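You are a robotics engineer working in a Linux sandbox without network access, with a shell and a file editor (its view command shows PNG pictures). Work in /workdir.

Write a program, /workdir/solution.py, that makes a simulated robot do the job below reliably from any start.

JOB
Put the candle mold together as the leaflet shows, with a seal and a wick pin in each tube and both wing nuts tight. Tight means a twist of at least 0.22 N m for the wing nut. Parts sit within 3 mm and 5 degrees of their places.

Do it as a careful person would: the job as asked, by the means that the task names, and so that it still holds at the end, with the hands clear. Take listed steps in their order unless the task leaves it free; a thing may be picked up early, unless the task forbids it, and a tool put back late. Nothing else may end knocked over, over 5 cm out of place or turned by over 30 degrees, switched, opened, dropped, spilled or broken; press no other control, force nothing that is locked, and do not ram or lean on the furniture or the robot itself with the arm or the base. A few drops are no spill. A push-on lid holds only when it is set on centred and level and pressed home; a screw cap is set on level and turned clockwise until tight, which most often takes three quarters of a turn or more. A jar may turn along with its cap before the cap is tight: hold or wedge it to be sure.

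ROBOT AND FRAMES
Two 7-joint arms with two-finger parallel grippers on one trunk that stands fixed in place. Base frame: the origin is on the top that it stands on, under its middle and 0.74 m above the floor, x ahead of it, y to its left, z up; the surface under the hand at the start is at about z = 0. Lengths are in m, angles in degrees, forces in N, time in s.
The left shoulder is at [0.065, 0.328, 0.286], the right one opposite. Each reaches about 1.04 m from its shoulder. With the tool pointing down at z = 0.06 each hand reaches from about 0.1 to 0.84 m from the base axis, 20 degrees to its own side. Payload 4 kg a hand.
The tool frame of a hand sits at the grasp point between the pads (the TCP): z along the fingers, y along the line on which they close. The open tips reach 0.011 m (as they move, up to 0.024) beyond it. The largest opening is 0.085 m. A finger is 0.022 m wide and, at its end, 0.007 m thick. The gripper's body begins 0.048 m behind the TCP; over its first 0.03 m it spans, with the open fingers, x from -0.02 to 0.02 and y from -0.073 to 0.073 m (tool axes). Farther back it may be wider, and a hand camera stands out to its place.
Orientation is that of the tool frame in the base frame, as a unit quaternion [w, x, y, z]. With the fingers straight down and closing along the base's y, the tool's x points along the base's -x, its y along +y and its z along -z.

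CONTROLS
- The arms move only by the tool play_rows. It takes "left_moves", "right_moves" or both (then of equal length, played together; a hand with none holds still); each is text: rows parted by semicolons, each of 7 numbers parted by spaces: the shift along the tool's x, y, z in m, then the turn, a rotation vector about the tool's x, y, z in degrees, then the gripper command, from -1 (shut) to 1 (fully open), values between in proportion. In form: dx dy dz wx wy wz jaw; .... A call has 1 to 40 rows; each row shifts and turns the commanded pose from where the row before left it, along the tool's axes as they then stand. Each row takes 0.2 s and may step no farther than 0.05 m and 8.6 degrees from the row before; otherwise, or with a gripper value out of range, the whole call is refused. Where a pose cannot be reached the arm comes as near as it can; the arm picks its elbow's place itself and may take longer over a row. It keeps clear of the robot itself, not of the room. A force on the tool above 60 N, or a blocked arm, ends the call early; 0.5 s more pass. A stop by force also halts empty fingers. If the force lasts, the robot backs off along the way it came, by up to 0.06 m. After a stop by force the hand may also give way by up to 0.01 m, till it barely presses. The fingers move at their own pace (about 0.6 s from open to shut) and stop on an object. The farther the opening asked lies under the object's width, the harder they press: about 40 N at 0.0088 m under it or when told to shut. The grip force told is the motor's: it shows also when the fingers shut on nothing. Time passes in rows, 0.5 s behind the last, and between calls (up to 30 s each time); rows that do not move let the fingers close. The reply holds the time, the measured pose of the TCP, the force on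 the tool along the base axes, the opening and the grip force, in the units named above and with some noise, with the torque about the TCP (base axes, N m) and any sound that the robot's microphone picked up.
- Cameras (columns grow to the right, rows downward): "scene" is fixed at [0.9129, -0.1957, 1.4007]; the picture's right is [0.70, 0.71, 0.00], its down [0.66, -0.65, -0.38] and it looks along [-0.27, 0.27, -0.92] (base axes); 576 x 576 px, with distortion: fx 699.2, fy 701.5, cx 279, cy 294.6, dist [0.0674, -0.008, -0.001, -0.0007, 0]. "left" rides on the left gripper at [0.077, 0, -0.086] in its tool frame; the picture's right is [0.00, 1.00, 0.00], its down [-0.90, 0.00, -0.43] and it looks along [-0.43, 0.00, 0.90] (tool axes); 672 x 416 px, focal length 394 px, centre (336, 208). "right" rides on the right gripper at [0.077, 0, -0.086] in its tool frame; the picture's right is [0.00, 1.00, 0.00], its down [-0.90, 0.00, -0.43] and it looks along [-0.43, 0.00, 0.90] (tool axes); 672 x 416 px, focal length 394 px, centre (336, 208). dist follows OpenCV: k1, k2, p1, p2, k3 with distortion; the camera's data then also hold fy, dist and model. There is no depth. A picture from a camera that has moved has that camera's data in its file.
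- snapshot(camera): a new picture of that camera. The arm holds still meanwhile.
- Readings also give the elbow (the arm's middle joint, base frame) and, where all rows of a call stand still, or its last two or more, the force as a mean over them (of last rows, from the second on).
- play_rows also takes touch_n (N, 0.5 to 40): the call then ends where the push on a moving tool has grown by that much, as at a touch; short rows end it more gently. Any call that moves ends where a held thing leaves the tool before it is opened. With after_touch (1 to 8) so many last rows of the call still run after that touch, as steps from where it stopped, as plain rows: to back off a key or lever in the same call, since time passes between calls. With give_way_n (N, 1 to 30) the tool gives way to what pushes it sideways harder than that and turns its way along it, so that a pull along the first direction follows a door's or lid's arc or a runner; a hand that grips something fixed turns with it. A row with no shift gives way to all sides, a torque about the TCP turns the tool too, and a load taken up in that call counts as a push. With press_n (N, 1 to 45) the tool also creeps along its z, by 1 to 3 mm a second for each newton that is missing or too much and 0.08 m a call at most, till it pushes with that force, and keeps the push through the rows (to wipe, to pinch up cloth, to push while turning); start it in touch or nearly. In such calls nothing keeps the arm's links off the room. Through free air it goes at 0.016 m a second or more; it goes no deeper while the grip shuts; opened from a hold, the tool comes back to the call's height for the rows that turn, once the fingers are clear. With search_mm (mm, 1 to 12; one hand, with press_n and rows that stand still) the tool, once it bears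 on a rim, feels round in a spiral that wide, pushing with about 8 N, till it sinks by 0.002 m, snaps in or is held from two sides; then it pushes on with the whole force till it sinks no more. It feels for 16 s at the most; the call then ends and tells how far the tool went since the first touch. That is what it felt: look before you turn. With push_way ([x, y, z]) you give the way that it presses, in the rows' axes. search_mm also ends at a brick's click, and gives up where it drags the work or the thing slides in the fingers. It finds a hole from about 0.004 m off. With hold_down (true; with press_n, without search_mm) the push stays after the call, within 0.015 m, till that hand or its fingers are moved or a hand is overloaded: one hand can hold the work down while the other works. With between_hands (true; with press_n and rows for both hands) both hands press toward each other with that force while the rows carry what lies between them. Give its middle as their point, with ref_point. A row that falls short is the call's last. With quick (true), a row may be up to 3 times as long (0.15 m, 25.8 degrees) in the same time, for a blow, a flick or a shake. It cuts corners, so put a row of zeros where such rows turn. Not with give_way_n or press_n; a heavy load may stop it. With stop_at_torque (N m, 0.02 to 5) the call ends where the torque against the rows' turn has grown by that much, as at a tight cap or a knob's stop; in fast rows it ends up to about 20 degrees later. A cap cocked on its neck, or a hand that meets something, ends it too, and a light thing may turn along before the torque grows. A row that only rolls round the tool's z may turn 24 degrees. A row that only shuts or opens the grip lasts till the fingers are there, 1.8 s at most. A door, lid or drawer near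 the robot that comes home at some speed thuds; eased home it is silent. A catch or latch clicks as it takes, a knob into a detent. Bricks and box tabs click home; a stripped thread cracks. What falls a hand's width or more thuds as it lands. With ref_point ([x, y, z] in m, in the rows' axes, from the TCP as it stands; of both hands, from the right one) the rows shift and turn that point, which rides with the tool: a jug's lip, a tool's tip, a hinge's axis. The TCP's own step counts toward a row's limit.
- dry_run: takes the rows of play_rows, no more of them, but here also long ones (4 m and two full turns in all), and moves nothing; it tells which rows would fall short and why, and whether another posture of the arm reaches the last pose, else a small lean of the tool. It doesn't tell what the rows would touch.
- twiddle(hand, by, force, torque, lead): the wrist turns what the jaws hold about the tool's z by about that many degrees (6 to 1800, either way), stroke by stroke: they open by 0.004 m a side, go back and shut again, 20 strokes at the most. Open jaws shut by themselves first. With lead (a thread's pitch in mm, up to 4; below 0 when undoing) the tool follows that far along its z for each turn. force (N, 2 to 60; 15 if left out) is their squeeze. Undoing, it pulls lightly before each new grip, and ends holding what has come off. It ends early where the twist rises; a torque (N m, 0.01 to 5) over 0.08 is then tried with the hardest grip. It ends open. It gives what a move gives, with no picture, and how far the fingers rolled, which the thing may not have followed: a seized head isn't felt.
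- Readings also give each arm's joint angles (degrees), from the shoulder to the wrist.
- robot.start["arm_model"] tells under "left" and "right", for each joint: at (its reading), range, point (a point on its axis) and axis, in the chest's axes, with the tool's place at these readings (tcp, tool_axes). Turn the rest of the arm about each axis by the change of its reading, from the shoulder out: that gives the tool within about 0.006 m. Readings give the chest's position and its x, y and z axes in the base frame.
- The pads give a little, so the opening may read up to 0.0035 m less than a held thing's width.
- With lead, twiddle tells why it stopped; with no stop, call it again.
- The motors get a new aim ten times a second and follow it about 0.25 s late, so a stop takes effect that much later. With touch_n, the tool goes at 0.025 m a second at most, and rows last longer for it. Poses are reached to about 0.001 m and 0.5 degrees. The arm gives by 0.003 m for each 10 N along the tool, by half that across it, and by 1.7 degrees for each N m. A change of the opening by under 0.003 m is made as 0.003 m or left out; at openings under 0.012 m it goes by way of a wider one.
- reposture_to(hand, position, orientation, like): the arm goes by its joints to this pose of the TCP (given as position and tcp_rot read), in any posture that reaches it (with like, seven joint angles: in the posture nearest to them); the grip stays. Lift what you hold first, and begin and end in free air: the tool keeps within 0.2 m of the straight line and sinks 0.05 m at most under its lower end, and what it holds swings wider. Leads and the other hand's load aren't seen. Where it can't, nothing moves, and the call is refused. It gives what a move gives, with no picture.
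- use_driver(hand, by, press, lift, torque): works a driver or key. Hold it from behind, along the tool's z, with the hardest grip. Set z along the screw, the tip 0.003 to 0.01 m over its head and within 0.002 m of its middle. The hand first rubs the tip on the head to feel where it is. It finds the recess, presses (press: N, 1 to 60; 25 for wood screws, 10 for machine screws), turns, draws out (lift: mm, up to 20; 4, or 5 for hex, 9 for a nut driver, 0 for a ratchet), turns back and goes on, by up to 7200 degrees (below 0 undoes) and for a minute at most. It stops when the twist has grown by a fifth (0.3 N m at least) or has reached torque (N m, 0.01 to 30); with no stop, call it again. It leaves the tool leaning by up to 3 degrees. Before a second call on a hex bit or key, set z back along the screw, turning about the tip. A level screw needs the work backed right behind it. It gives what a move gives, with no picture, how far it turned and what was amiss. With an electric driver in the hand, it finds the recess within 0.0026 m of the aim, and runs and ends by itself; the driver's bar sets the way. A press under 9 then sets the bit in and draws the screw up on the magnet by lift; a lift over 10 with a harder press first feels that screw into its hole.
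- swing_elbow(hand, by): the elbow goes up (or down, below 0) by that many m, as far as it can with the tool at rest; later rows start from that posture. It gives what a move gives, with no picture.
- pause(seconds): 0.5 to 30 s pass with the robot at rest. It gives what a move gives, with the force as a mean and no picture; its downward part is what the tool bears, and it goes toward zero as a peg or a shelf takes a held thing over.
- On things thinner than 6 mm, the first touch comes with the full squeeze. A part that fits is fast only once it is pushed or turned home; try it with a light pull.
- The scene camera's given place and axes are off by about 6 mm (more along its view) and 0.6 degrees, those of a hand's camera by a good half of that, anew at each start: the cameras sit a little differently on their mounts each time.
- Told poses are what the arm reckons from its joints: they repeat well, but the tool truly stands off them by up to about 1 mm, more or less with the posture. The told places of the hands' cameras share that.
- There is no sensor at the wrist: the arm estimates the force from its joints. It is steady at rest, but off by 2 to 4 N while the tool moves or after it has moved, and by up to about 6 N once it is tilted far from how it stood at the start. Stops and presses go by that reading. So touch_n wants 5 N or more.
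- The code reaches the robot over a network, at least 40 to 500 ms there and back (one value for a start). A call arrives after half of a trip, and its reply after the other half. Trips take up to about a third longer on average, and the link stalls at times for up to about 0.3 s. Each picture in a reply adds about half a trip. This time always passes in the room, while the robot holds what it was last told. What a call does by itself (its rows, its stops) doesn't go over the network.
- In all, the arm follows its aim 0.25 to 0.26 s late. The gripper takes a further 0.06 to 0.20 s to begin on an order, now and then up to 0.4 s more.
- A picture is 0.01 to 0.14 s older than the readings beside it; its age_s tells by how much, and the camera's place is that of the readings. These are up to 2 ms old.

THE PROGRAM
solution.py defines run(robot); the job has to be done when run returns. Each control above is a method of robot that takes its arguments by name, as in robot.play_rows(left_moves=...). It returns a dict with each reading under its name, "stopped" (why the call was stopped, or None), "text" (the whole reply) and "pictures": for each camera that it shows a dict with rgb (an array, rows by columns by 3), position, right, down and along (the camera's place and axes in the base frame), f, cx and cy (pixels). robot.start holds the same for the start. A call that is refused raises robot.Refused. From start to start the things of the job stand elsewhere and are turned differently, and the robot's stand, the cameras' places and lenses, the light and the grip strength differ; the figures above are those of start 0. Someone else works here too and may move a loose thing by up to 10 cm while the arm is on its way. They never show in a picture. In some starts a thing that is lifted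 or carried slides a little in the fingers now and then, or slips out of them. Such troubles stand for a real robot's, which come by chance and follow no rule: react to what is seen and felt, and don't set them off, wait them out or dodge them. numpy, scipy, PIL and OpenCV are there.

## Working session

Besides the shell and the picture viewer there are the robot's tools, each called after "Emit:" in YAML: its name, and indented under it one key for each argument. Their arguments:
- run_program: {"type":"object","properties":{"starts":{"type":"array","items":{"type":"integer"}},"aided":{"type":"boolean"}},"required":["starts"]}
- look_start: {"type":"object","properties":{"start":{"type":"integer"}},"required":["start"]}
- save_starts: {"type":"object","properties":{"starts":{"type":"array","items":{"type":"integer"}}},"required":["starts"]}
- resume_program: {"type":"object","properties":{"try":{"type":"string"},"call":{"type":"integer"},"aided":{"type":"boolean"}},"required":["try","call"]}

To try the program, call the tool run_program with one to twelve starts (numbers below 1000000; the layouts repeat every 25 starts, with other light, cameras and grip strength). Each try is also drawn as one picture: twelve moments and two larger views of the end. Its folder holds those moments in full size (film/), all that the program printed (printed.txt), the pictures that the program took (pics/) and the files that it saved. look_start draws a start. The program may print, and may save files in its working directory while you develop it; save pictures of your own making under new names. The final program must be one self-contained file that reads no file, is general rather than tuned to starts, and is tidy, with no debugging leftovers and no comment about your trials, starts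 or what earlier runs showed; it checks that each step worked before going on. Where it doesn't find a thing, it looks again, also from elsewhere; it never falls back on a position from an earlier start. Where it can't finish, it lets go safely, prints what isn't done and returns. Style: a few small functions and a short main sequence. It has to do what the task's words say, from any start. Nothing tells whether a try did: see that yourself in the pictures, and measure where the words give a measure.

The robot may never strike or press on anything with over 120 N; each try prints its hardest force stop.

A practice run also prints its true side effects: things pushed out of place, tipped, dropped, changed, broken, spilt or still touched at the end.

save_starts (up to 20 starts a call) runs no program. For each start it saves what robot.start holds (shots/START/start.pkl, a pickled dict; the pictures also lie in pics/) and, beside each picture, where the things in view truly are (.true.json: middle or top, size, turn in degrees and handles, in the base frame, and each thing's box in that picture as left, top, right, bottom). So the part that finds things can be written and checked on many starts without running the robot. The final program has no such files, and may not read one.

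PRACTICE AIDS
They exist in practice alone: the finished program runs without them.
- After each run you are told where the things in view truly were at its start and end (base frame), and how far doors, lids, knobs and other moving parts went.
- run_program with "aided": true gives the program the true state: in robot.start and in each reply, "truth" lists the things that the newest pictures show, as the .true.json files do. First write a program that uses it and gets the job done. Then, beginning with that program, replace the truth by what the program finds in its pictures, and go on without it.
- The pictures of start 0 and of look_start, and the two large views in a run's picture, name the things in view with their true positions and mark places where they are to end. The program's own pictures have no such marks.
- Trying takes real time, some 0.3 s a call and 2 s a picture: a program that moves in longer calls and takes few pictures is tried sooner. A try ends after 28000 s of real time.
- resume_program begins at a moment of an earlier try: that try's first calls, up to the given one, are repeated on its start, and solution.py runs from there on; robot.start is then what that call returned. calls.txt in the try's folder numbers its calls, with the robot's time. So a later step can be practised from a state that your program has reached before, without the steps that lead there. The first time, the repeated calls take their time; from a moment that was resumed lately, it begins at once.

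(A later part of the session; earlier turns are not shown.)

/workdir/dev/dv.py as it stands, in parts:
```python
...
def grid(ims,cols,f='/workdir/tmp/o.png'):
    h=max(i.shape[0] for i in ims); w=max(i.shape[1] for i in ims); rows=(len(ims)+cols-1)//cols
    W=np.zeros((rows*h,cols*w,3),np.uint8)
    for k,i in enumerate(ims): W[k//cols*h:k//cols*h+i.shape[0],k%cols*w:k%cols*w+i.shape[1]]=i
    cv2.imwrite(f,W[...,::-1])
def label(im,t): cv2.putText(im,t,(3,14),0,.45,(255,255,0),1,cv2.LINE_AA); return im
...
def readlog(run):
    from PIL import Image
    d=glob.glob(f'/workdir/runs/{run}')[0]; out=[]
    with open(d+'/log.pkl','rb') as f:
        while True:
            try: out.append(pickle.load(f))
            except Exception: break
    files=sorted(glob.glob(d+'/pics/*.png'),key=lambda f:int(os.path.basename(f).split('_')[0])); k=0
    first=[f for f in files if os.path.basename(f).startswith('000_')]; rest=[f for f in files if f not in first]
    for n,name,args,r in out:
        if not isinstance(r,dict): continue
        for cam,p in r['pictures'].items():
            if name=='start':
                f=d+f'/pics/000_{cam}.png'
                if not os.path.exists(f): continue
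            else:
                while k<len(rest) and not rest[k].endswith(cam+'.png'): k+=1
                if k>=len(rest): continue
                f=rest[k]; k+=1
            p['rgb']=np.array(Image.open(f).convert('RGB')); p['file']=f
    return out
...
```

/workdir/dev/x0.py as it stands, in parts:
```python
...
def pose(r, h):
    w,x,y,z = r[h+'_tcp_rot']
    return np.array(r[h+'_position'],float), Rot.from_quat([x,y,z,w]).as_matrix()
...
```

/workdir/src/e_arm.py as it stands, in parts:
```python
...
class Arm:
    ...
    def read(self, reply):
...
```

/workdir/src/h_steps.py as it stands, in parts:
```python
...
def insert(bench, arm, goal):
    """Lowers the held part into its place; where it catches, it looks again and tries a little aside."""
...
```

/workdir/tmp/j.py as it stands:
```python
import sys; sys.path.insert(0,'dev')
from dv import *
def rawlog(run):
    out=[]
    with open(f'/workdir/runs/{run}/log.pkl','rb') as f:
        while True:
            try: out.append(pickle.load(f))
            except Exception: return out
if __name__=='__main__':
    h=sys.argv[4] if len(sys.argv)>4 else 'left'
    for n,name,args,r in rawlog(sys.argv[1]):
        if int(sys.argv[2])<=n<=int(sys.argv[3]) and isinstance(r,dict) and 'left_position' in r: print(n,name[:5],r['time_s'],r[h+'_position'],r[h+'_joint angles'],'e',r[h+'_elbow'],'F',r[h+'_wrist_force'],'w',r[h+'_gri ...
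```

Emit:
resume_program:
  try: "019_start0"
  call: 212
  aided: true

```text
start 0: the program ran to its end; ended at 1230 s after 425 calls; force stops 0; side effects: none; picture: runs/020_start0/film.png
truly, at the start (base frame, m): mold tube middle [0.356, 0.04, 0.059], turned 52.0 degrees; rubber seal middle [0.437, -0.082, 0.018], turned 9.0 degrees; wick pin middle [0.424, -0.01, 0.077], turned 52.0 degrees; mold tube middle [0.226, -0.064, 0.059], turned -116.0 degrees; rubber seal middle [0.328, -0.023, 0.018], turned -26.0 degrees; wick pin middle [0.376, -0.076, 0.077], turned 52.0 degrees; mold tube middle [0.742, 0.578, 0.05], turned 23.0 degrees; rubber seal middle [0.751, 0.129, 0.009], turned -163.0 degrees; wick pin middle [0.686, 0.33, 0.077], turned 52.0 degrees; mold tube middle [0.738, 0.474, 0.059], turned -59.0 degrees; rubber seal middle [0.614, 0.523, 0.014], turned 70.0 degrees; wick pin middle [0.734, 0.392, 0.077], turned 52.0 degrees; pouring pan middle [0.602, 0.121, 0.025], turned 52.0 degrees; fiber washer middle [0.362, -0.148, 0.021], turned 52.0 degrees; fiber washer middle [0.803, 0.422, 0.021], turned 52.0 degrees; wing nut middle [0.287, -0.194, 0.007], turned 175.0 degrees
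truly, at the end (base frame, m): mold tube middle [0.494, 0.169, 0.076], turned 128.0 degrees; wick pin middle [0.493, 0.172, 0.091], turned 67.0 degrees; mold tube middle [0.459, 0.123, 0.076], turned -125.0 degrees; wick pin middle [0.456, 0.123, 0.091], turned 82.0 degrees; mold tube middle [0.565, 0.262, 0.076], turned 56.0 degrees; wick pin middle [0.527, 0.215, 0.091], turned 37.0 degrees; mold tube middle [0.529, 0.215, 0.076], turned -51.0 degrees; wick pin middle [0.564, 0.26, 0.091], turned 50.0 degrees; pouring pan middle [0.511, 0.193, 0.134], turned 52.0 degrees; fiber washer middle [0.427, 0.083, 0.132], turned 145.0 degrees; fiber washer middle [0.596, 0.302, 0.132], turned 77.0 degrees; wing nut middle [0.555, 0.113, 0.015], turned 116.0 degrees; wing nut middle [0.706, 0.408, 0.015], turned 49.0 degrees; candle mold base middle [0.511, 0.192, 0.076], turned 52.0 degrees; candle mold board middle [0.535, 0.174, 0.02], turned 52.0 degrees; candle mold leaflet middle [0.324, 0.296, 0.133], turned 52.0 degrees
Trying again: something is in the left hand's way.
Trying again: something is in the left hand's way.
Trying again: the left arm was stopped: stopped in row 1 (left hand): the held thing left the tool; the commanded pose is now the measured one.
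CRASH                                                                              ~~~~^^^^^^^^^^^^^^^^^^^^
  File "solution.py", line 1425, in persist
    back_off(bench)
    ~~~~~~~~^^^^^^^
  File "solution.py", line 1559, in limited
    if _G['troubles']>LIMIT: raise RuntimeError('too many troubles')
                             ^^^^^^^^^^^^^^^^^^^^^^^^^^^^^^^^^^^^^^^
RuntimeError: too many troubles
```

```bash
cd /workdir; cat > dev/s.sh <<'E'
#!/bin/bash
# s.sh RUN [from] : compact dev log
sed -e 's/; the commanded pose.*//' -e 's/play_rows stopped: stopped in //' -e "s/{'force': \([0-9]*\), 'pace': [0-9.]*}/f\1/" -e 's/\[ */[/g' -e 's/ *\]/]/g' -e 's/  */ /g' -e 's/-\?0\.\([] ]\)/0\1/g' /workdir/runs/$1/dev.txt | grep -v "force on the tool changed" | awk '!($3=="choose" && seen[$4 $5 $6 $7]++)' | cut -c1-190
E
chmod +x dev/s.sh; dev/s.sh 020_start0
```

```text
#212 414s ===== 11 new wick pin
#212 414s choose wick pin direct l e7.5 (3.8/16 3.8/16) a0 lean 1>0 roll 7>6 at [0.686 0.33 0.077]
#216 419s inspect n2 None 0.07 moved d [0 0 0] r [0 0.2 0] err [0.1 0.3 -0.3] tilt 1.4/1
#219 423s inspect n1 None 0.04 moved d [0 0 0] r [0.3 0.1 0] err [-0.2 0.1 -0.3] tilt 1.2/1
#222 428s grasp width 12.7 tool err d [0.1 0 0.4] r [-0.1 -0.1 0.3]
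#225 432s check_load [0.9, 0.9] w 12.7 grip d [0.3 0.2 0.3] r [0 0 0] err [-1. 0.1 -0.6] tilt 0.3/1
#227 438s check_load [0.93, 0.94] w 12.7 grip d [0.1 -0.1 -0.2] r [0 0 0] err [-0.9 0.9 -0.4] tilt 0.3/1
#227 438s offset_of_mold [1.3 -0.4 0] 0.79
#231 446s feel f6 above 2.0 xy [-0.1 -0.2] F [0 2.3 2.2] touch
#234 448s fit_in_place wick pin n1 0.36 d [0 0 0] err [-3.2 1.4 -0.4] tilt 2.9/4
#238 453s fit_in_place wick pin n2 0.70 d [0 0 0] err [-0.5 0.9 -0.5] tilt 4.0/4
#238 453s ===== 12 new wick pin
#242 459s inspect n2 [0.93, 0.94] 0.09 moved d [0 0 0] r [0 0.2 0] err [-0.3 0.7 -0.3] tilt 1.1/1
#245 463s inspect n1 [0.93, 0.94] 0.07 moved d [0 0 0] r [0.2 0 0] err [-0.5 0.7 -0.3] tilt 1.3/1
#248 467s grasp width 12.7 tool err d [0.1 -0.3 0] r [0 0.5 0.1]
#251 472s check_load [0.84, 0.91] w 12.7 grip d [1.1 0.4 0.2] r [0 -0.3 0] err [0.2 0.3 -0.1] tilt 0.2/0
#253 478s check_load [0.92, 0.92] w 12.7 grip d [0.1 0.1 -0.2] r [0 0 0] err [0.3 0.8 -0.5] tilt 0.1/0
#253 478s offset_of_mold [1.4 0.4 0] 0.75
#257 485s feel f6 above 2.2 xy [0 -0.1] F [0.1 0.8 3.4] 
#260 488s fit_in_place wick pin n1 0.62 d [0 0 0] err [-0.8 0.4 -0.4] tilt 3.7/4
#260 488s ===== 13 new tube
#260 488s choose tube direct l e6.5 (3.8/16 2.7/16) a0 lean 0>0 roll -2>-55 at [0.226 -0.064 0.059]
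#264 495s inspect n2 [0.8, 0.82] 0.82 moved d [0.1 0 0] r [0 0 -4.5] err [-0.2 0.3 -0.3] tilt 0.0/0
#267 500s inspect n1 [0.75, 0.7] 0.70 moved d [0.2 -0.1 0] r [0 0 -0.9] err [0 0.1 -0.3] tilt 0.0/0
#270 506s grasp width 39.3 tool err d [-0.2 0.8 0] r [-0.2 0 0.3]
#273 510s check_load [0.75, 0.75] w 39.3 grip d [-0.1 0.8 0.3] r [0.5 0.1 0] err [0 0.2 -0.6] tilt 0.4/0
#275 516s check_load [0.73, 0.55] w 39.3 grip d [0 0 -0.1] r [0 0 0] err [-0.3 0.3 -0.8] tilt 0.0/0
#275 516s offset_of_mold [0.5 -0.3 0] 0.82
#279 524s feel f6 above 1.2 xy [-0.3 -0.1] F [0.4 1.2 3.3] 
#282 526s fit_in_place tube n1 0.79 d [1.4 -1.4 -0.9] err [-0.1 -0.3 -1.] tilt 0.7/0
#282 526s ===== 14 new tube
#286 533s inspect n2 [0.83, 0.88] 0.88 moved d [0 -0.2 0] r [0 0 -1.5] err [-0.4 0.4 -0.3] tilt 0.0/0
#289 539s inspect n1 [0.72, 0.82] 0.82 moved d [0.1 0.2 -0.3] r [-0.1 0 1.5] err [-0.1 0.5 -0.6] tilt 0.1/0
#292 544s grasp width 40.0 tool err d [-0.4 -0.1 -0.7] r [0.3 0.3 -0.4]
#295 550s check_load [0.87, 0.86] w 40.0 grip d [1.2 0.4 -0.1] r [0.1 -0.4 0] err [-0.9 0.2 -0.4] tilt 0.5/1
#297 555s check_load [0.91, 0.93] w 40.0 grip d [0 0 -0.1] r [-0.1 0 0] err [-0.3 0.3 0.2] tilt 0.2/0
#297 555s offset_of_mold [0.3 0 0] 0.67
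#299 561s feel f6 above 1.6 xy [0.7 -0.5] F [-1.2 0.8 4.4] 
#302 564s fit_in_place tube n1 0.77 d [1.4 0.8 -0.1] err [0.2 0.7 -0.2] tilt 0.6/0
#302 564s ===== 15 new tube
#302 564s choose tube direct l e5.7 (3.7/16 2.7/16) a7 lean 7>7 roll -2>36 at [0.738 0.474 0.058]
#306 571s inspect n2 [0.85, 0.86] 0.86 moved d [0.2 -0.3 0.9] r [-0.2 0.1 0.3] err [0.3 0 -0.3] tilt 0.0/0
#309 577s inspect n1 [0.8, 0.81] 0.81 moved d [0.4 0.1 0] r [0 0 0.2] err [0.7 0.1 -0.3] tilt 0.0/0
#312 582s grasp width 39.5 tool err d [0 0 0.8] r [0.2 0.2 0.4]
#315 587s check_load [0.8, 0.8] w 38.7 grip d [-0.4 0.5 0.1] r [0.3 -0.3 0] err [0.1 -0.2 -0.6] tilt 0.2/0
#317 593s check_load [0.85, 0.73] w 38.7 grip d [0 -0.1 0.1] r [-0.1 -0.1 0] err [-0.6 0.2 -0.6] tilt 0.2/0
#317 593s offset_of_mold [0.4 -0.2 0] 0.72
#321 601s feel f6 above 1.4 xy [0.5 -0.2] F [-0.1 0.3 1.4] 
#324 604s fit_in_place tube n1 0.90 d [1.3 1.2 -0.6] err [0.3 0.9 -0.7] tilt 0.9/0
#324 604s ===== 16 new tube
#324 604s choose tube direct l e4.8 (3.5/16 2.4/16) a15 lean 15>15 roll 2>60 at [0.742 0.578 0.049]
#328 612s inspect n2 [0.77, 0.84] 0.84 moved d [-0.1 0 1.5] r [-0.1 0 -2.1] err [-0.4 -0.1 0] tilt 0.0/0
#331 619s inspect n1 [0.75, 0.79] 0.79 moved d [0.4 0 0] r [0 0 -0.7] err [0 -0.1 0] tilt 0.0/0
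#334 624s grasp width 40.0 tool err d [-0.3 0.2 -0.3] r [0.2 0.1 0.3]
#337 629s check_load [0.76, 0.76] w 40.0 grip d [-0.2 0.3 0.5] r [0.4 0.1 0.1] err [-0.1 0.4 -0.1] tilt 0.5/1
#339 635s check_load [0.81, 0.65] w 40.0 grip d [0 0 0.1] r [0 -0.1 0] err [-0.1 0.5 -0.3] tilt 0.1/0
#339 635s offset_of_mold [0.1 0 0] 0.75
#343 642s feel f6 above 1.2 xy [0.8 0.3] F [0.9 0.5 2.] 
#346 645s fit_in_place tube n1 0.92 d [0.8 1.6 -0.6] err [-0.5 0.2 -0.7] tilt 0.7/0
#346 645s ===== 17 new wick pin
#350 651s fit_in_place wick pin n2 0.72 d [0 0 0] err [-0.8 0.5 -0.3] tilt 1.8/2
#350 651s ===== 18 new wick pin
#354 656s fit_in_place wick pin n2 0.71 d [0 0 0] err [-1.2 0.7 -0.4] tilt 3.6/4
#359 664s fit_in_place wick pin n1 0.73 d [0 0 0] err [-0.8 0.3 -0.3] tilt 1.0/1
#359 664s ===== 19 new wick pin
#363 669s fit_in_place wick pin n2 0.73 d [0 0 0] err [-0.4 0.4 -0.5] tilt 3.9/4
#368 677s fit_in_place wick pin n1 0.69 d [0 0 0] err [-1.1 -0.1 -0.3] tilt 1.4/2
#368 677s ===== 20 new wick pin
#372 684s fit_in_place wick pin n2 0.69 d [0 0 0] err [-0.6 0.7 -0.5] tilt 3.9/4
#377 692s fit_in_place wick pin n1 0.70 d [0 0 0] err [-0.8 -0.1 -0.3] tilt 1.0/1
#377 692s ===== 21 new pan
#377 692s choose pan direct l e6.9 (3.4/16 3.5/16) a0 lean 0>0 roll 73>69 at [0.602 0.122 0.025]
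#381 696s inspect n2 [0.86, 0.85] 0.85 moved d [0.3 -0.1 0] r [0 0 0] err [0.2 0.6 -0.3] tilt 0.0/0
#384 706s inspect n1 [0.87, 0.91] 0.91 moved d [-0.3 -0.4 0] r [0 0 0] err [-0.2 0.2 -0.3] tilt 0.0/0
#387 711s grasp width 54.0 tool err d [-0.2 0 0.4] r [0.1 0.1 0]
#390 714s check_load [0.8, 0.79] w 54.0 grip d [-0.1 0.1 0.2] r [0 0.3 0] err [-0.6 -0.5 0.5] tilt 0.8/0
#392 716s check_load [0.84, 0.86] w 54.0 grip d [0 -0.1 0.2] r [0 0.2 0] err [-0.7 0.1 0.2] tilt 0.5/0
#392 716s offset_of_mold [0 0 0] 0.86
#396 724s feel f6 above 2.0 xy [0.7 0.2] F [0.2 3.3 0.5] 
#399 727s fit_in_place pan n1 0.87 d [-0.3 0.6 0] err [-0.4 -0.1 -0.4] tilt 0.4/0
#399 727s ===== 22 new washer
#399 727s choose washer direct l e3.6 (2.0/16 1.6/16) a0 lean 0>0 roll 5>71 at [0.362 -0.148 0.021]
#403 737s inspect n2 [0.95, 0.93] 0.93 moved d [0.2 -0.2 0] r [0 0 -1.] err [-0.2 0.3 0] tilt 0.0/0
#406 747s inspect n1 [0.89, 0.89] 0.89 moved d [0.3 0 0] r [0 0 -1.2] err [0.1 0.2 0] tilt 0.0/0
#409 751s grasp width 22.7 tool err d [0.9 -0.1 -0.2] r [-0.4 -0.2 0]
#412 757s check_load [0.63, 0.67] w 22.7 grip d [-0.8 -0.2 1.6] r [0 -0.1 0] err [-1.4 -0.5 -1.7] tilt 0.4/1
#414 759s check_load [0.58, 0.62] w 22.7 grip d [-0.3 -0.2 0.6] r [0 -0.1 0] err [-2. -0.9 -2.4] tilt 0.4/1
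#414 759s offset_of_mold [-0.1 0 0] 0.88
#418 765s feel f6 above 12.0 xy [-0.4 -0.7] F [0 -0.7 0.9] touch
#421 767s check_load [0.54, 0.58] w 22.7 grip d [0 0 0.1] r [-0.1 0 0] err [-1.5 -0.3 -1.8] tilt 0.5/1
#421 767s offset_of_mold [-0.1 -0.3 0] 0.88
#425 775s feel f6 above 1.9 xy [-0.2 -0.9] F [0.5 -0.8 0.7] touch
#428 778s fit_in_place washer n1 0.60 d [-0.3 -0.3 -0.7] err [-0.9 -0.1 -1.2] tilt 0.2/0
#428 778s ===== 23 new washer
#428 778s choose washer direct l e1.6 (1.7/16 1.5/16) a15 lean 15>15 roll 1>40 at [0.802 0.422 0.021]
#432 787s inspect n2 [0.92, 0.91] 0.91 moved d [0.3 -0.1 0] r [0 0 -1.5] err [-0.4 -0.2 0] tilt 0.0/0
#435 796s inspect n1 [0.94, 0.95] 0.95 moved d [0 -0.2 0] r [0 0 1.1] err [-0.3 -0.3 0] tilt 0.0/0
#438 802s grasp width 23.5 tool err d [-0.4 0.2 -0.1] r [0.1 -0.3 0.3]
#441 806s check_load [0.71, 0.69] w 23.5 grip d [-0.1 -0.1 0.7] r [0 0 0] err [0.1 -0.2 -0.4] tilt 0.2/1
#443 808s check_load [0.64, 0.65] w 23.5 grip d [-0.1 -0.1 0.1] r [0 0 0] err [-0.6 -0.5 -0.6] tilt 0.3/1
#443 808s offset_of_mold [0.1 0.6 0] 0.70
#446 814s feel f6 above 3.5 xy [-0.1 -1.1] F [1.3 -1.7 6.] 
#449 818s fit_in_place washer n1 0.72 d [-0.5 0.7 -0.4] err [-1.2 0.1 -0.9] tilt 0.0/0
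#449 818s ===== 24 new wing nut
#449 818s choose wing nut DOWN0 l e0.9 (1.8/16 2.8/16) a38 lean 60>38 roll -29>-68 at [0.286 -0.194 0.007]
#453 832s inspect n2 [0.91, 0.92] 0.92 moved d [0.2 -0.1 0] r [0 0 0] err [-0.4 -0.2 -0.1] tilt 98.0/98
#457 845s inspect n1 [0.87, 0.94] 0.94 moved d [-0.1 -0.8 0] r [0 -0.2 0] err [-0.5 -1. -0.1] tilt 98.0/98
#460 850s grasp width 36.0 tool err d [0.2 -0.1 -0.8] r [-0.1 0.3 0.5]
#464 860s check_load [0.82, 0.82] w 36.0 grip d [0.3 0.1 -0.3] r [0 -0.1 0] err [-0.9 0.2 -0.2] tilt 0.1/0
#465 868s feel {} above 2.8 xy [0 -2.2] F [0 0.6 0.5] 
 #466 row 2 (left hand): the arm was blocked (upper arm on something outside)
#466 869s feel {} above 2.9 xy [-0.7 -4.1] F [0 1.4 -0.2] touch
#466 869s set_down TROUBLE something is in the left hand's way
#466 869s install TROUBLE something is in the left hand's way
#472 889s feel f6 above 0.6 xy [0.3 0] F [3.8 2.5 1.4] 
#474 892s set_down 
#479 897s back_off 
#483 908s travel SHORT d [-8.3 -13.3 -0.6] r [-0.2 0.4 88.4] [62.2, 55.9, 82.7, 59.3, 135.1, -117.5, -175.3]
#484 908s fit_in_place wing nut n2 0.04 d [0 -0.1 6.4] err [140.3 279. 143.8] tilt 0.0/98
#515 966s recognise 14 views: seal 0 wick pin 0 tube 0 pan 0 washer 0 wing nut 2
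#519 983s inspect n2 [0.82, 0.87] 0.87 moved d [0.8 -0.1 -1.] r [-2.9 0.2 -0.1] err [-0.6 0.2 -0.2] tilt 98.0/98
#523 999s inspect n1 [0.84, 0.85] 0.85 moved d [0.1 -0.3 0] r [0 0.2 0] err [-0.6 -0.2 -0.2] tilt 98.0/98
#526 1004s grasp width 36.0 tool err d [0.6 -0.4 0.6] r [0 0 0.1]
#530 1013s check_load [0.7, 0.72] w 36.0 grip d [0.6 -0.5 0.2] r [0.1 0 0] err [-0.4 -0.2 -0.1] tilt 0.1/0
 #531 row 9 (left hand): the arm was blocked (upper arm on something outside)
#531 1020s feel {} above 23.5 xy [-2.2 -5.3] F [1.6 1. 0.4] touch
#532 1022s feel {} above 2.8 xy [0.4 -1.6] F [2.8 -0.1 -0.7] 
#532 1022s set_down TROUBLE something is in the left hand's way
#532 1022s install TROUBLE something is in the left hand's way
 #535 row 26 (left hand): the held thing left the tool
#535 1030s travel TROUBLE the left arm was stopped: stopped in row 26 (left hand): the held thing left the tool
#540 1035s back_off 
#545 1046s travel SHORT d [-9.5 -13.6 0.2] r [-0.2 0.1 88.8] [62.1, 55.5, 81.9, 59.2, 135.5, -117.5, -175.3]
#546 1046s fit_in_place wing nut n2 0.04 d [-0.1 -0.1 5.7] err [169.3 161.1 134.1] tilt 0.0/98
#577 1102s recognise 14 views: seal 0 wick pin 0 tube 0 pan 0 washer 0 wing nut 2
#577 1102s choose wing nut DOWN19 l e-0.9 (3.3/16 1.3/16) a68 lean 31>48 roll 6>-76 at [0.256 -0.077 0.016]
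#581 1119s inspect n2 [0.89, 0.87] 0.87 moved d [-0.1 -0.1 0] r [-0.3 -0.2 0] err [-1. 0.6 -0.4] tilt 98.0/98
#584 1128s inspect n1 [0.81, 0.84] 0.84 moved d [0.6 -0.2 0] r [0 0.2 0] err [-0.4 0.4 -0.4] tilt 98.0/98
 #587 row 1 (left hand): the held thing left the tool
#587 1133s grasp TROUBLE the left arm was stopped: stopped in row 1 (left hand): the held thing left the tool
#587 1133s install TROUBLE the left arm was stopped: stopped in row 1 (left hand): the held thing left the tool
#593 1139s back_off 
#597 1152s fit_in_place wing nut n2 0.04 d [-0.3 -0.1 9.1] err [161.1 167. 137.5] tilt 0.0/98
#625 1189s recognise 14 views: seal 0 wick pin 0 tube 0 pan 0 washer 0 wing nut 2
#629 1208s inspect n2 [0.85, 0.82] 0.82 moved d [0 -0.2 -0.5] r [-0.4 -0.4 0] err [-0.8 -0.1 -0.5] tilt 98.0/98
#632 1217s inspect n1 [0.77, 0.73] 0.73 moved d [0.7 0.1 0] r [-0.1 0.7 -0.1] err [-0.2 0 -0.5] tilt 98.0/98
#635 1222s grasp width 36.0 tool err d [-0.3 -0.1 0.2] r [0.1 0.4 -0.2]
 #637 row 24 (left hand): the held thing left the tool
#637 1230s travel TROUBLE the left arm was stopped: stopped in row 24 (left hand): the held thing left the tool
#637 1230s install TROUBLE the left arm was stopped: stopped in row 24 (left hand): the held thing left the tool
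Traceback (most recent call last):
 File "solution.py", line 1423, in persist
 return step(bench, *things)
 File "solution.py", line 1498, in new
 try: r=old(*a,**k)
 ~~~^^^^^^^^
 File "solution.py", line 1398, in install
 plan = take(bench, shape, goal)
 File "solution.py", line 1366, in take
 bring(bench, plan.arm, plan.end.frame)
 ~~~~~^^^^^^^^^^^^^^^^^^^^^^^^^^^^^^^^^
 File "solution.py", line 1179, in bring
 arm.travel(frame @ inverse(arm.grip), bench.ground())
 ~~~~~~~~~~^^^^^^^^^^^^^^^^^^^^^^^^^^^^^^^^^^^^^^^^^^^
 File "solution.py", line 1498, in new
 try: r=old(*a,**k)
 ~~~^^^^^^^^
 File "solution.py", line 765, in travel
 self.move(*climb, *poses[1:])
 ~~~~~~~~~^^^^^^^^^^^^^^^^^^^^
 File "solution.py", line 672, in move
 self.play(self.rows(goals, pace) + [STILL], **options)
 ~~~~~~~~~^^^^^^^^^^^^^^^^^^^^^^^^^^^^^^^^^^^^^^^^^^^^^
 File "solution.py", line 655, in play
 raise Trouble(f"the {self.side} arm was stopped: {self.stopped}")
<run_path>.Trouble: the left arm was stopped: stopped in row 24 (left hand): the held thing left the tool

During handling of the above exception, another exception occurred:

Traceback (most recent call last):
 File "solution.py", line 1562, in run
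 try: _run(robot)
 ~~~~^^^^^^^
 File "solution.py", line 1448, in run
 assemble(bench)
 ~~~~~~~~^^^^^^^
 File "solution.py", line 1436, in assemble
 persist(install, bench, shape, bench.base @ pose(place))
 ~~~~~~~^^^^^^^^^^^^^^^^^^^^^^^^^^^^^^^^^^^^^^^^^^^^^^^^^
 File "solution.py", line 1526, in pe
 _state(bench,_G['k'],step.__name__,getattr(things[0],'shape',things[0])); return oldp(step,bench,*things)
 ~~~~^^^^^^^^^^^^^^^^^^^^
 File "solution.py", line 1425, in persist
 back_off(bench)
 ~~~~~~~~^^^^^^^
 File "solution.py", line 1559, in limited
 if _G['troubles']>LIMIT: raise RuntimeError('too many troubles')
 ^^^^^^^^^^^^^^^^^^^^^^^^^^^^^^^^^^^^^^^
RuntimeError: too many troubles

#637 1230s END cpu 60
#637 1230s ===== end
```

View /workdir/runs/020_start0/film.png

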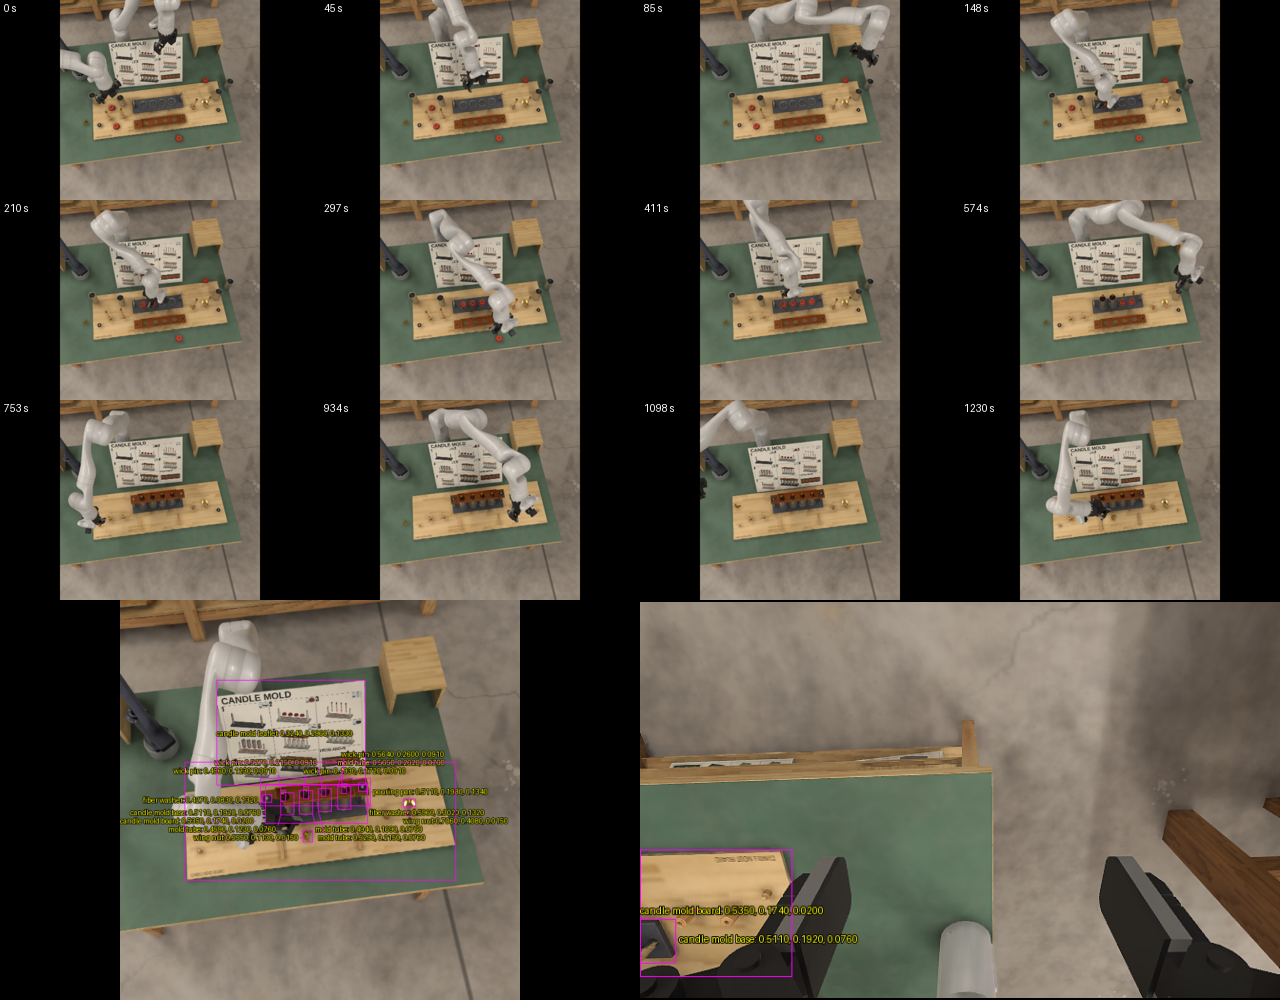

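```bash
cd /workdir && python tmp/j.py 020_start0 449 484 | cut -c1-175; echo; python tmp/j.py 020_start0 520 536 | cut -c1-175; echo;  python tmp/j.py 020_start0 581 588 | cut -c1-175; python tmp/j.py 020_start0 630 637 | cut -c1-175
```

```text
450 play_ 828.4 [0.3054, -0.1705, 0.2089] [53.8, 26.6, -13.6, 95.8, 9.1, 38.1, -34.2] e [0.1749, 0.1818, 0.6631] F [0.4, 0.6, 1.0] w 0.0405
452 play_ 831.9 [0.223, -0.1834, 0.2063] [50.1, 28.2, -34.3, 98.7, 30.6, 40.8, 27.9] e [0.1899, 0.1839, 0.658] F [-0.3, 0.2, 1.1] w 0.0405
454 play_ 834.6 [0.2883, -0.1776, 0.2049] [5.7, 44.7, -60.8, 118.9, 15.4, -4.0, 35.6] e [0.3509, 0.31, 0.5889] F [0.7, 1.0, -0.1] w 0.0525
455 swing 838.8 [0.288, -0.1774, 0.2043] [35.6, 28.9, -13.8, 119.8, 78.6, -31.9, -38.6] e [0.2281, 0.2169, 0.6549] F [-0.1, 1.4, 1.5] w 0.0525
456 play_ 845.4 [0.2887, -0.177, 0.0589] [42.1, 50.2, -5.3, 122.6, 52.6, -45.2, -4.2] e [0.3029, 0.118, 0.556] F [1.5, 2.0, 1.0] w 0.0525
458 play_ 846.7 [0.288, -0.1778, 0.0549] [42.3, 50.8, -5.2, 122.5, 52.1, -45.6, -3.6] e [0.3052, 0.115, 0.552] F [2.6, 2.1, 0.4] w 0.0525
459 play_ 848.8 [0.2883, -0.1784, 0.0232] [42.7, 56.1, -4.4, 121.4, 50.1, -48.8, 0.8] e [0.3201, 0.0979, 0.5211] F [2.3, 3.0, 2.2] w 0.0525
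460 play_ 850.5 [0.2882, -0.1783, 0.0234] [42.7, 56.0, -4.4, 121.4, 50.1, -48.8, 0.8] e [0.3201, 0.0979, 0.5211] F [2.0, 3.0, 2.3] w 0.036
461 play_ 852.0 [0.2887, -0.179, 0.0641] [41.2, 49.7, -6.5, 122.4, 53.2, -44.4, -3.9] e [0.305, 0.1232, 0.559] F [0.0, -0.2, 1.0] w 0.036
462 play_ 858.2 [0.5831, 0.1119, 0.2097] [76.3, 67.6, 81.7, 73.0, 156.1, -72.4, -72.1] e [0.163, -0.0479, 0.4408] F [0.6, -1.4, -1.6] w 0.036
463 swing 859.9 [0.5832, 0.1121, 0.21] [72.7, 58.7, 64.0, 73.0, 174.1, -68.8, -84.9] e [0.176, -0.0129, 0.5001] F [-0.7, 1.4, -1.9] w 0.036
465 play_ 867.5 [0.5849, 0.1098, 0.0487] [75.8, 80.2, 72.9, 77.8, 149.2, -59.4, -79.1] e [0.1711, -0.071, 0.3519] F [0.0, 0.6, 0.5] w 0.036
466 play_ 868.6 [0.5842, 0.1079, 0.0488] [75.8, 79.9, 72.8, 77.6, 149.0, -59.7, -78.9] e [0.172, -0.07, 0.353] F [0.0, 1.4, -0.2] w 0.036
467 play_ 869.4 [0.5842, 0.1078, 0.0489] [75.8, 79.9, 72.8, 77.6, 149.0, -59.7, -78.9] e [0.1718, -0.0701, 0.3541] F [-0.1, 1.6, -0.2] w 0.036
468 play_ 870.9 [0.5835, 0.109, 0.0866] [76.2, 76.9, 75.0, 77.7, 150.7, -62.2, -77.1] e [0.168, -0.0669, 0.375] F [-0.1, 1.5, 0.3] w 0.036
469 play_ 876.9 [0.2895, -0.1776, 0.2062] [78.8, 33.7, 46.2, 121.3, 76.8, -61.9, -47.4] e [0.113, 0.099, 0.633] F [1.5, -0.2, 0.5] w 0.036
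470 swing 879.2 [0.2897, -0.1779, 0.2062] [49.8, 27.7, 5.3, 120.2, 78.5, -40.7, -41.3] e [0.191, 0.1841, 0.658] F [1.5, -0.1, 1.8] w 0.036
471 play_ 886.9 [0.2881, -0.178, 0.0349] [50.9, 53.9, 6.7, 122.2, 52.9, -54.7, -8.1] e [0.279, 0.0689, 0.5331] F [2.3, 1.4, 1.6] w 0.036
472 play_ 889.2 [0.2886, -0.1776, 0.0232] [51.0, 55.8, 6.8, 122.0, 51.5, -55.9, -6.0] e [0.2832, 0.0621, 0.5219] F [3.8, 2.5, 1.4] w 0.036
473 play_ 890.2 [0.2885, -0.1775, 0.0231] [51.1, 55.8, 6.8, 122.0, 51.5, -55.9, -5.9] e [0.2832, 0.0621, 0.5219] F [4.0, 2.3, 1.0] w 0.0515
474 play_ 891.6 [0.2885, -0.1775, 0.0633] [51.3, 49.3, 7.1, 123.2, 55.1, -52.6, -11.0] e [0.264, 0.084, 0.5599] F [3.9, -0.4, 0.5] w 0.0515
475 play_ 892.7 [0.2885, -0.1775, 0.0631] [51.3, 49.3, 7.1, 123.2, 55.1, -52.6, -11.0] e [0.2641, 0.084, 0.5589] F [3.7, -0.3, 0.6] w 0.062
476 play_ 894.1 [0.2881, -0.1779, 0.1035] [50.3, 42.8, 5.7, 123.5, 59.4, -48.1, -16.6] e [0.2468, 0.1131, 0.5939] F [0.7, 1.9, 2.4] w 0.0615
477 play_ 895.0 [0.2879, -0.1779, 0.1032] [50.3, 42.8, 5.7, 123.5, 59.4, -48.2, -16.6] e [0.2468, 0.1131, 0.5939] F [0.7, 1.8, 2.5] w 0.0615
478 play_ 895.8 [0.2879, -0.1779, 0.1032] [50.3, 42.8, 5.7, 123.5, 59.4, -48.2, -16.6] e [0.2468, 0.1131, 0.5939] F [0.7, 1.8, 2.5] w 0.0615
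479 play_ 896.9 [0.288, -0.1779, 0.1033] [50.3, 42.8, 5.7, 123.5, 59.4, -48.2, -16.6] e [0.2468, 0.1131, 0.5939] F [1.0, 1.8, 2.4] w 0.0615
480 play_ 901.9 [0.4422, 0.0447, 0.2811] [52.2, 42.6, 36.7, 57.4, 160.5, -106.2, -47.4] e [0.2409, 0.1071, 0.5931] F [1.1, 0.5, -0.7] w 0.0615
482 play_ 907.6 [0.4569, 0.0703, 0.2819] [62.3, 55.9, 82.7, 59.3, 135.1, -117.5, -175.3] e [0.233, 0.0241, 0.517] F [0.9, -0.4, 0.2] w 0.0615
483 swing 908.5 [0.457, 0.0705, 0.2819] [62.2, 55.9, 82.7, 59.3, 135.1, -117.5, -175.3] e [0.234, 0.0239, 0.517] F [0.9, -0.1, 0.0] w 0.0615

520 play_ 987.1 [0.2877, -0.1795, 0.2038] [4.5, 47.1, -63.4, 118.2, -18.2, -3.0, 72.0] e [0.364, 0.3151, 0.5762] F [4.3, 1.4, -0.1] w 0.052
521 swing 992.3 [0.2874, -0.1796, 0.2039] [25.0, 32.0, -28.3, 118.7, 80.3, -25.0, -35.8] e [0.262, 0.2421, 0.6441] F [3.3, 0.9, 0.3] w 0.052
522 play_ 998.9 [0.2878, -0.1791, 0.059] [35.2, 51.3, -14.5, 121.0, 53.3, -38.5, -0.2] e [0.3309, 0.1463, 0.55] F [1.4, 3.7, -0.4] w 0.052
524 play_ 1000.2 [0.2875, -0.1794, 0.0541] [35.0, 52.4, -14.3, 120.9, 53.5, -39.8, 0.9] e [0.336, 0.1442, 0.544] F [2.2, 2.0, -0.1] w 0.052
525 play_ 1002.2 [0.288, -0.1799, 0.0247] [36.4, 56.7, -12.7, 120.2, 50.3, -42.4, 5.1] e [0.346, 0.1259, 0.5179] F [1.5, 2.7, 2.6] w 0.0515
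526 play_ 1003.5 [0.288, -0.1798, 0.0248] [36.4, 56.7, -12.7, 120.2, 50.3, -42.4, 5.1] e [0.346, 0.1259, 0.5179] F [1.7, 2.6, 2.9] w 0.036
527 play_ 1004.9 [0.2878, -0.1798, 0.0648] [34.5, 50.7, -15.5, 121.2, 53.1, -38.1, 0.3] e [0.331, 0.1509, 0.553] F [1.5, 2.1, 0.5] w 0.036
528 play_ 1011.6 [0.5877, 0.1085, 0.2081] [68.3, 70.2, 79.5, 58.2, 157.0, -87.7, -85.1] e [0.217, -0.0362, 0.422] F [0.6, 0.5, -0.6] w 0.036
529 swing 1013.1 [0.5878, 0.1089, 0.2092] [65.5, 63.7, 63.3, 58.1, 171.4, -84.9, -93.8] e [0.2251, -0.0119, 0.4671] F [-0.2, 0.5, -1.0] w 0.036
531 play_ 1020.1 [0.586, 0.1037, 0.0695] [68.6, 79.5, 72.6, 63.3, 151.9, -76.9, -91.8] e [0.2199, -0.053, 0.357] F [1.6, 1.0, 0.4] w 0.036
532 play_ 1021.9 [0.5886, 0.1074, 0.0488] [68.6, 81.9, 72.3, 63.1, 151.5, -75.5, -92.6] e [0.2221, -0.055, 0.3391] F [2.8, -0.1, -0.7] w 0.036
533 play_ 1022.8 [0.5886, 0.1075, 0.0487] [68.6, 81.9, 72.3, 63.1, 151.5, -75.5, -92.6] e [0.2221, -0.055, 0.3391] F [2.8, 0.0, -0.7] w 0.036
534 play_ 1024.2 [0.5884, 0.1085, 0.0868] [68.8, 79.0, 73.9, 63.0, 153.0, -78.0, -90.7] e [0.219, -0.0528, 0.36] F [1.2, 0.7, -1.1] w 0.036
535 play_ 1030.0 [0.3241, -0.1628, 0.2106] [84.4, 32.0, 53.7, 117.2, 86.3, -54.5, -53.9] e [0.0899, 0.1051, 0.64] F [1.7, 1.9, 0.6] w 0.0
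536 play_ 1031.0 [0.3237, -0.1631, 0.2105] [84.4, 32.0, 53.6, 117.1, 86.3, -54.6, -54.0] e [0.0899, 0.1051, 0.64] F [1.4, 1.6, 0.7] w 0.01

582 play_ 1121.6 [0.2487, -0.067, 0.2068] [65.2, 9.2, -2.8, 127.2, 21.3, 14.2, -28.1] e [0.0931, 0.2709, 0.7011] F [-0.4, 0.7, -0.5] w 0.052
583 play_ 1127.9 [0.2503, -0.0667, 0.0697] [84.6, 32.9, 23.5, 137.5, 23.8, -20.6, -33.7] e [0.0881, 0.1011, 0.6381] F [0.4, 1.6, 3.0] w 0.052
585 play_ 1129.3 [0.2493, -0.0667, 0.0652] [85.5, 33.8, 24.2, 137.6, 22.8, -21.3, -33.3] e [0.084, 0.0949, 0.6339] F [1.7, 0.9, 2.5] w 0.052
586 play_ 1131.4 [0.2504, -0.0662, 0.0357] [84.6, 40.0, 24.0, 138.3, 21.1, -28.2, -32.5] e [0.0917, 0.0588, 0.6069] F [0.6, 1.6, 2.1] w 0.052
587 play_ 1132.7 [0.2504, -0.0664, 0.0356] [84.6, 40.0, 24.0, 138.3, 21.1, -28.2, -32.5] e [0.091, 0.0591, 0.606] F [0.1, 1.7, 1.1] w 0.0
588 play_ 1133.5 [0.2503, -0.0664, 0.0355] [84.6, 40.0, 24.0, 138.3, 21.1, -28.3, -32.5] e [0.0922, 0.059, 0.606] F [0.1, 1.8, 1.1] w 0.0
630 play_ 1210.6 [0.2567, -0.0738, 0.2065] [41.2, 12.9, -31.2, 124.8, 45.3, 19.3, -54.1] e [0.1321, 0.2749, 0.6971] F [0.1, -0.2, 0.7] w 0.052
631 play_ 1216.9 [0.2569, -0.0732, 0.0703] [47.6, 35.5, -27.3, 134.2, 130.1, 27.1, -137.9] e [0.227, 0.1559, 0.63] F [-0.1, -0.4, -0.1] w 0.052
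633 play_ 1218.2 [0.2572, -0.074, 0.0649] [48.9, 36.5, -26.9, 133.9, 128.8, 28.4, -138.1] e [0.228, 0.1471, 0.626] F [0.3, -0.6, -0.9] w 0.052
634 play_ 1220.2 [0.2574, -0.0737, 0.0355] [47.5, 43.2, -28.7, 134.9, 136.3, 35.6, -144.2] e [0.2579, 0.1231, 0.5949] F [0.5, 2.7, -0.2] w 0.052
635 play_ 1222.0 [0.2571, -0.0736, 0.0355] [47.5, 43.2, -28.8, 135.0, 136.3, 35.6, -144.2] e [0.2579, 0.1231, 0.5949] F [0.5, 2.7, 0.0] w 0.036
636 play_ 1223.4 [0.2579, -0.0742, 0.0754] [48.3, 34.6, -27.1, 134.0, 128.0, 27.1, -137.4] e [0.2221, 0.157, 0.634] F [1.0, 0.2, -0.8] w 0.036
637 play_ 1230.3 [0.5527, 0.0718, 0.213] [36.3, 50.1, -24.9, 65.7, 54.0, 94.2, 38.2] e [0.322, 0.1453, 0.5578] F [0.4, -0.1, -0.2] w 0.0
```

```bash
cd /workdir && cat > tmp/v.py <<'E'
import sys; sys.path.insert(0,'dev')
from dv import *
log=readlog(sys.argv[1]); ims=[]
crop=os.environ.get('CROP')
for n,name,args,r in log:
    if name=='snapshot' and str(n) in sys.argv[2:]:
        im=r['pictures'][args['camera']]['rgb'].copy()
        if crop: im=cv2.resize(im[150:400,186:486],None,fx=1.5,fy=1.5,interpolation=cv2.INTER_CUBIC)
        ims.append(label(im,str(n)))
grid(ims,3 if crop else 2)
E
python tmp/v.py 020_start0 457 464 530 584 632 581
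```

```text
(no output)
```

View /workdir/tmp/o.png

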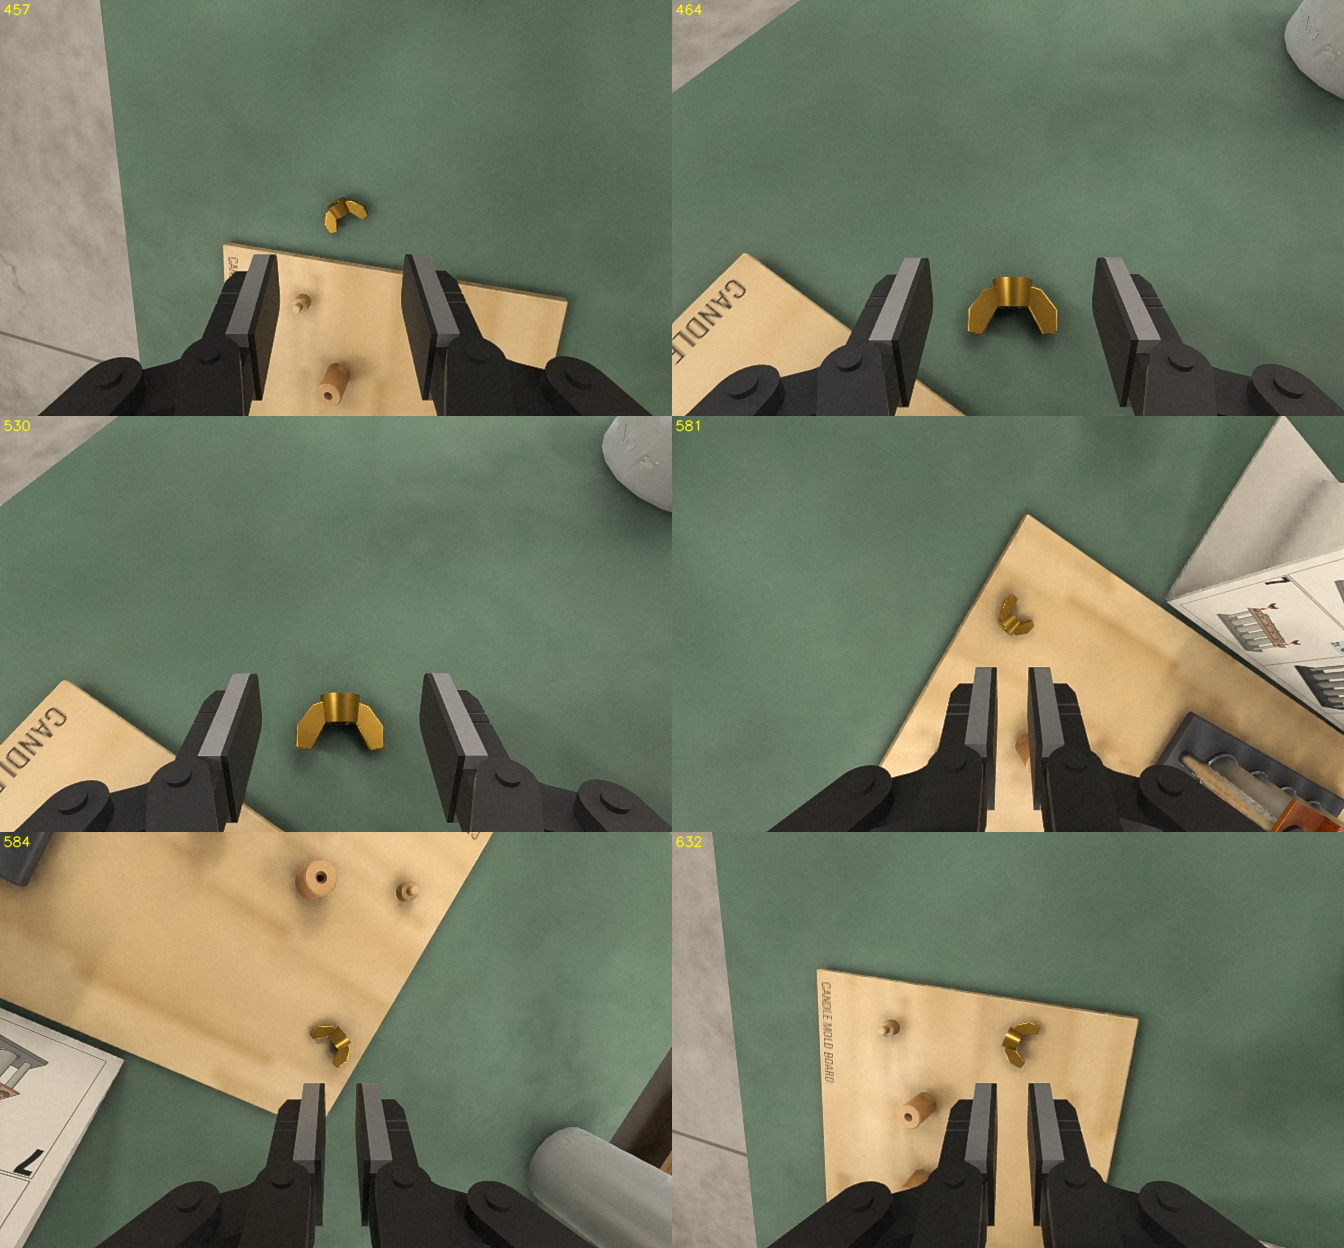

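```bash
cd /workdir && ls runs/020_start0/pics | head -8; ls runs/020_start0/pics | wc -l; cat runs/020_start0/pics/$(ls runs/020_start0/pics | grep json | head -1) | head -c 600; sed -n '205,222p' runs/020_start0/calls.txt | cut -c1-150
```

```text
251_left.json
251_left.png
253_left.json
253_left.png
255_left.json
255_left.png
258_left.json
258_left.png
262
{"position": [0.5646, 0.1402, 0.2913], "right": [-0.3897, -0.9209, -0.0053], "down": [-0.83, 0.3488, 0.4354], "along": [-0.3991, 0.174, -0.9003], "f": 394.5, "cx": 336.0, "cy": 208.0, "age_s": 0.036}205 403.7 s snapshot
206 404.9 s play_rows
207 405.9 s play_rows
208 406.9 s play_rows
209 411.2 s play_rows
210 412.8 s play_rows
211 414.3 s play_rows
212 414.4 s snapshot
213 417.1 s play_rows
214 417.2 s snapshot
215 419.2 s play_rows
216 419.4 s snapshot
217 421.8 s play_rows
218 423.2 s play_rows
219 423.4 s snapshot
220 424.6 s play_rows
221 426.6 s play_rows
222 427.8 s play_rows
```

```bash
cd /workdir && python - <<'E'
s=open('dev/dv.py').read()
s=s.replace("rest=[f for f in files if f not in first]\n","rest=[f for f in files if f not in first]\n    if out[0][0]: k=len(out[0][3]['pictures'])\n")
open('dev/dv.py','w').write(s)
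E
CROP=1 python tmp/v.py 020_start0 457 464 530 584 632 412
```

```text
(no output)
```

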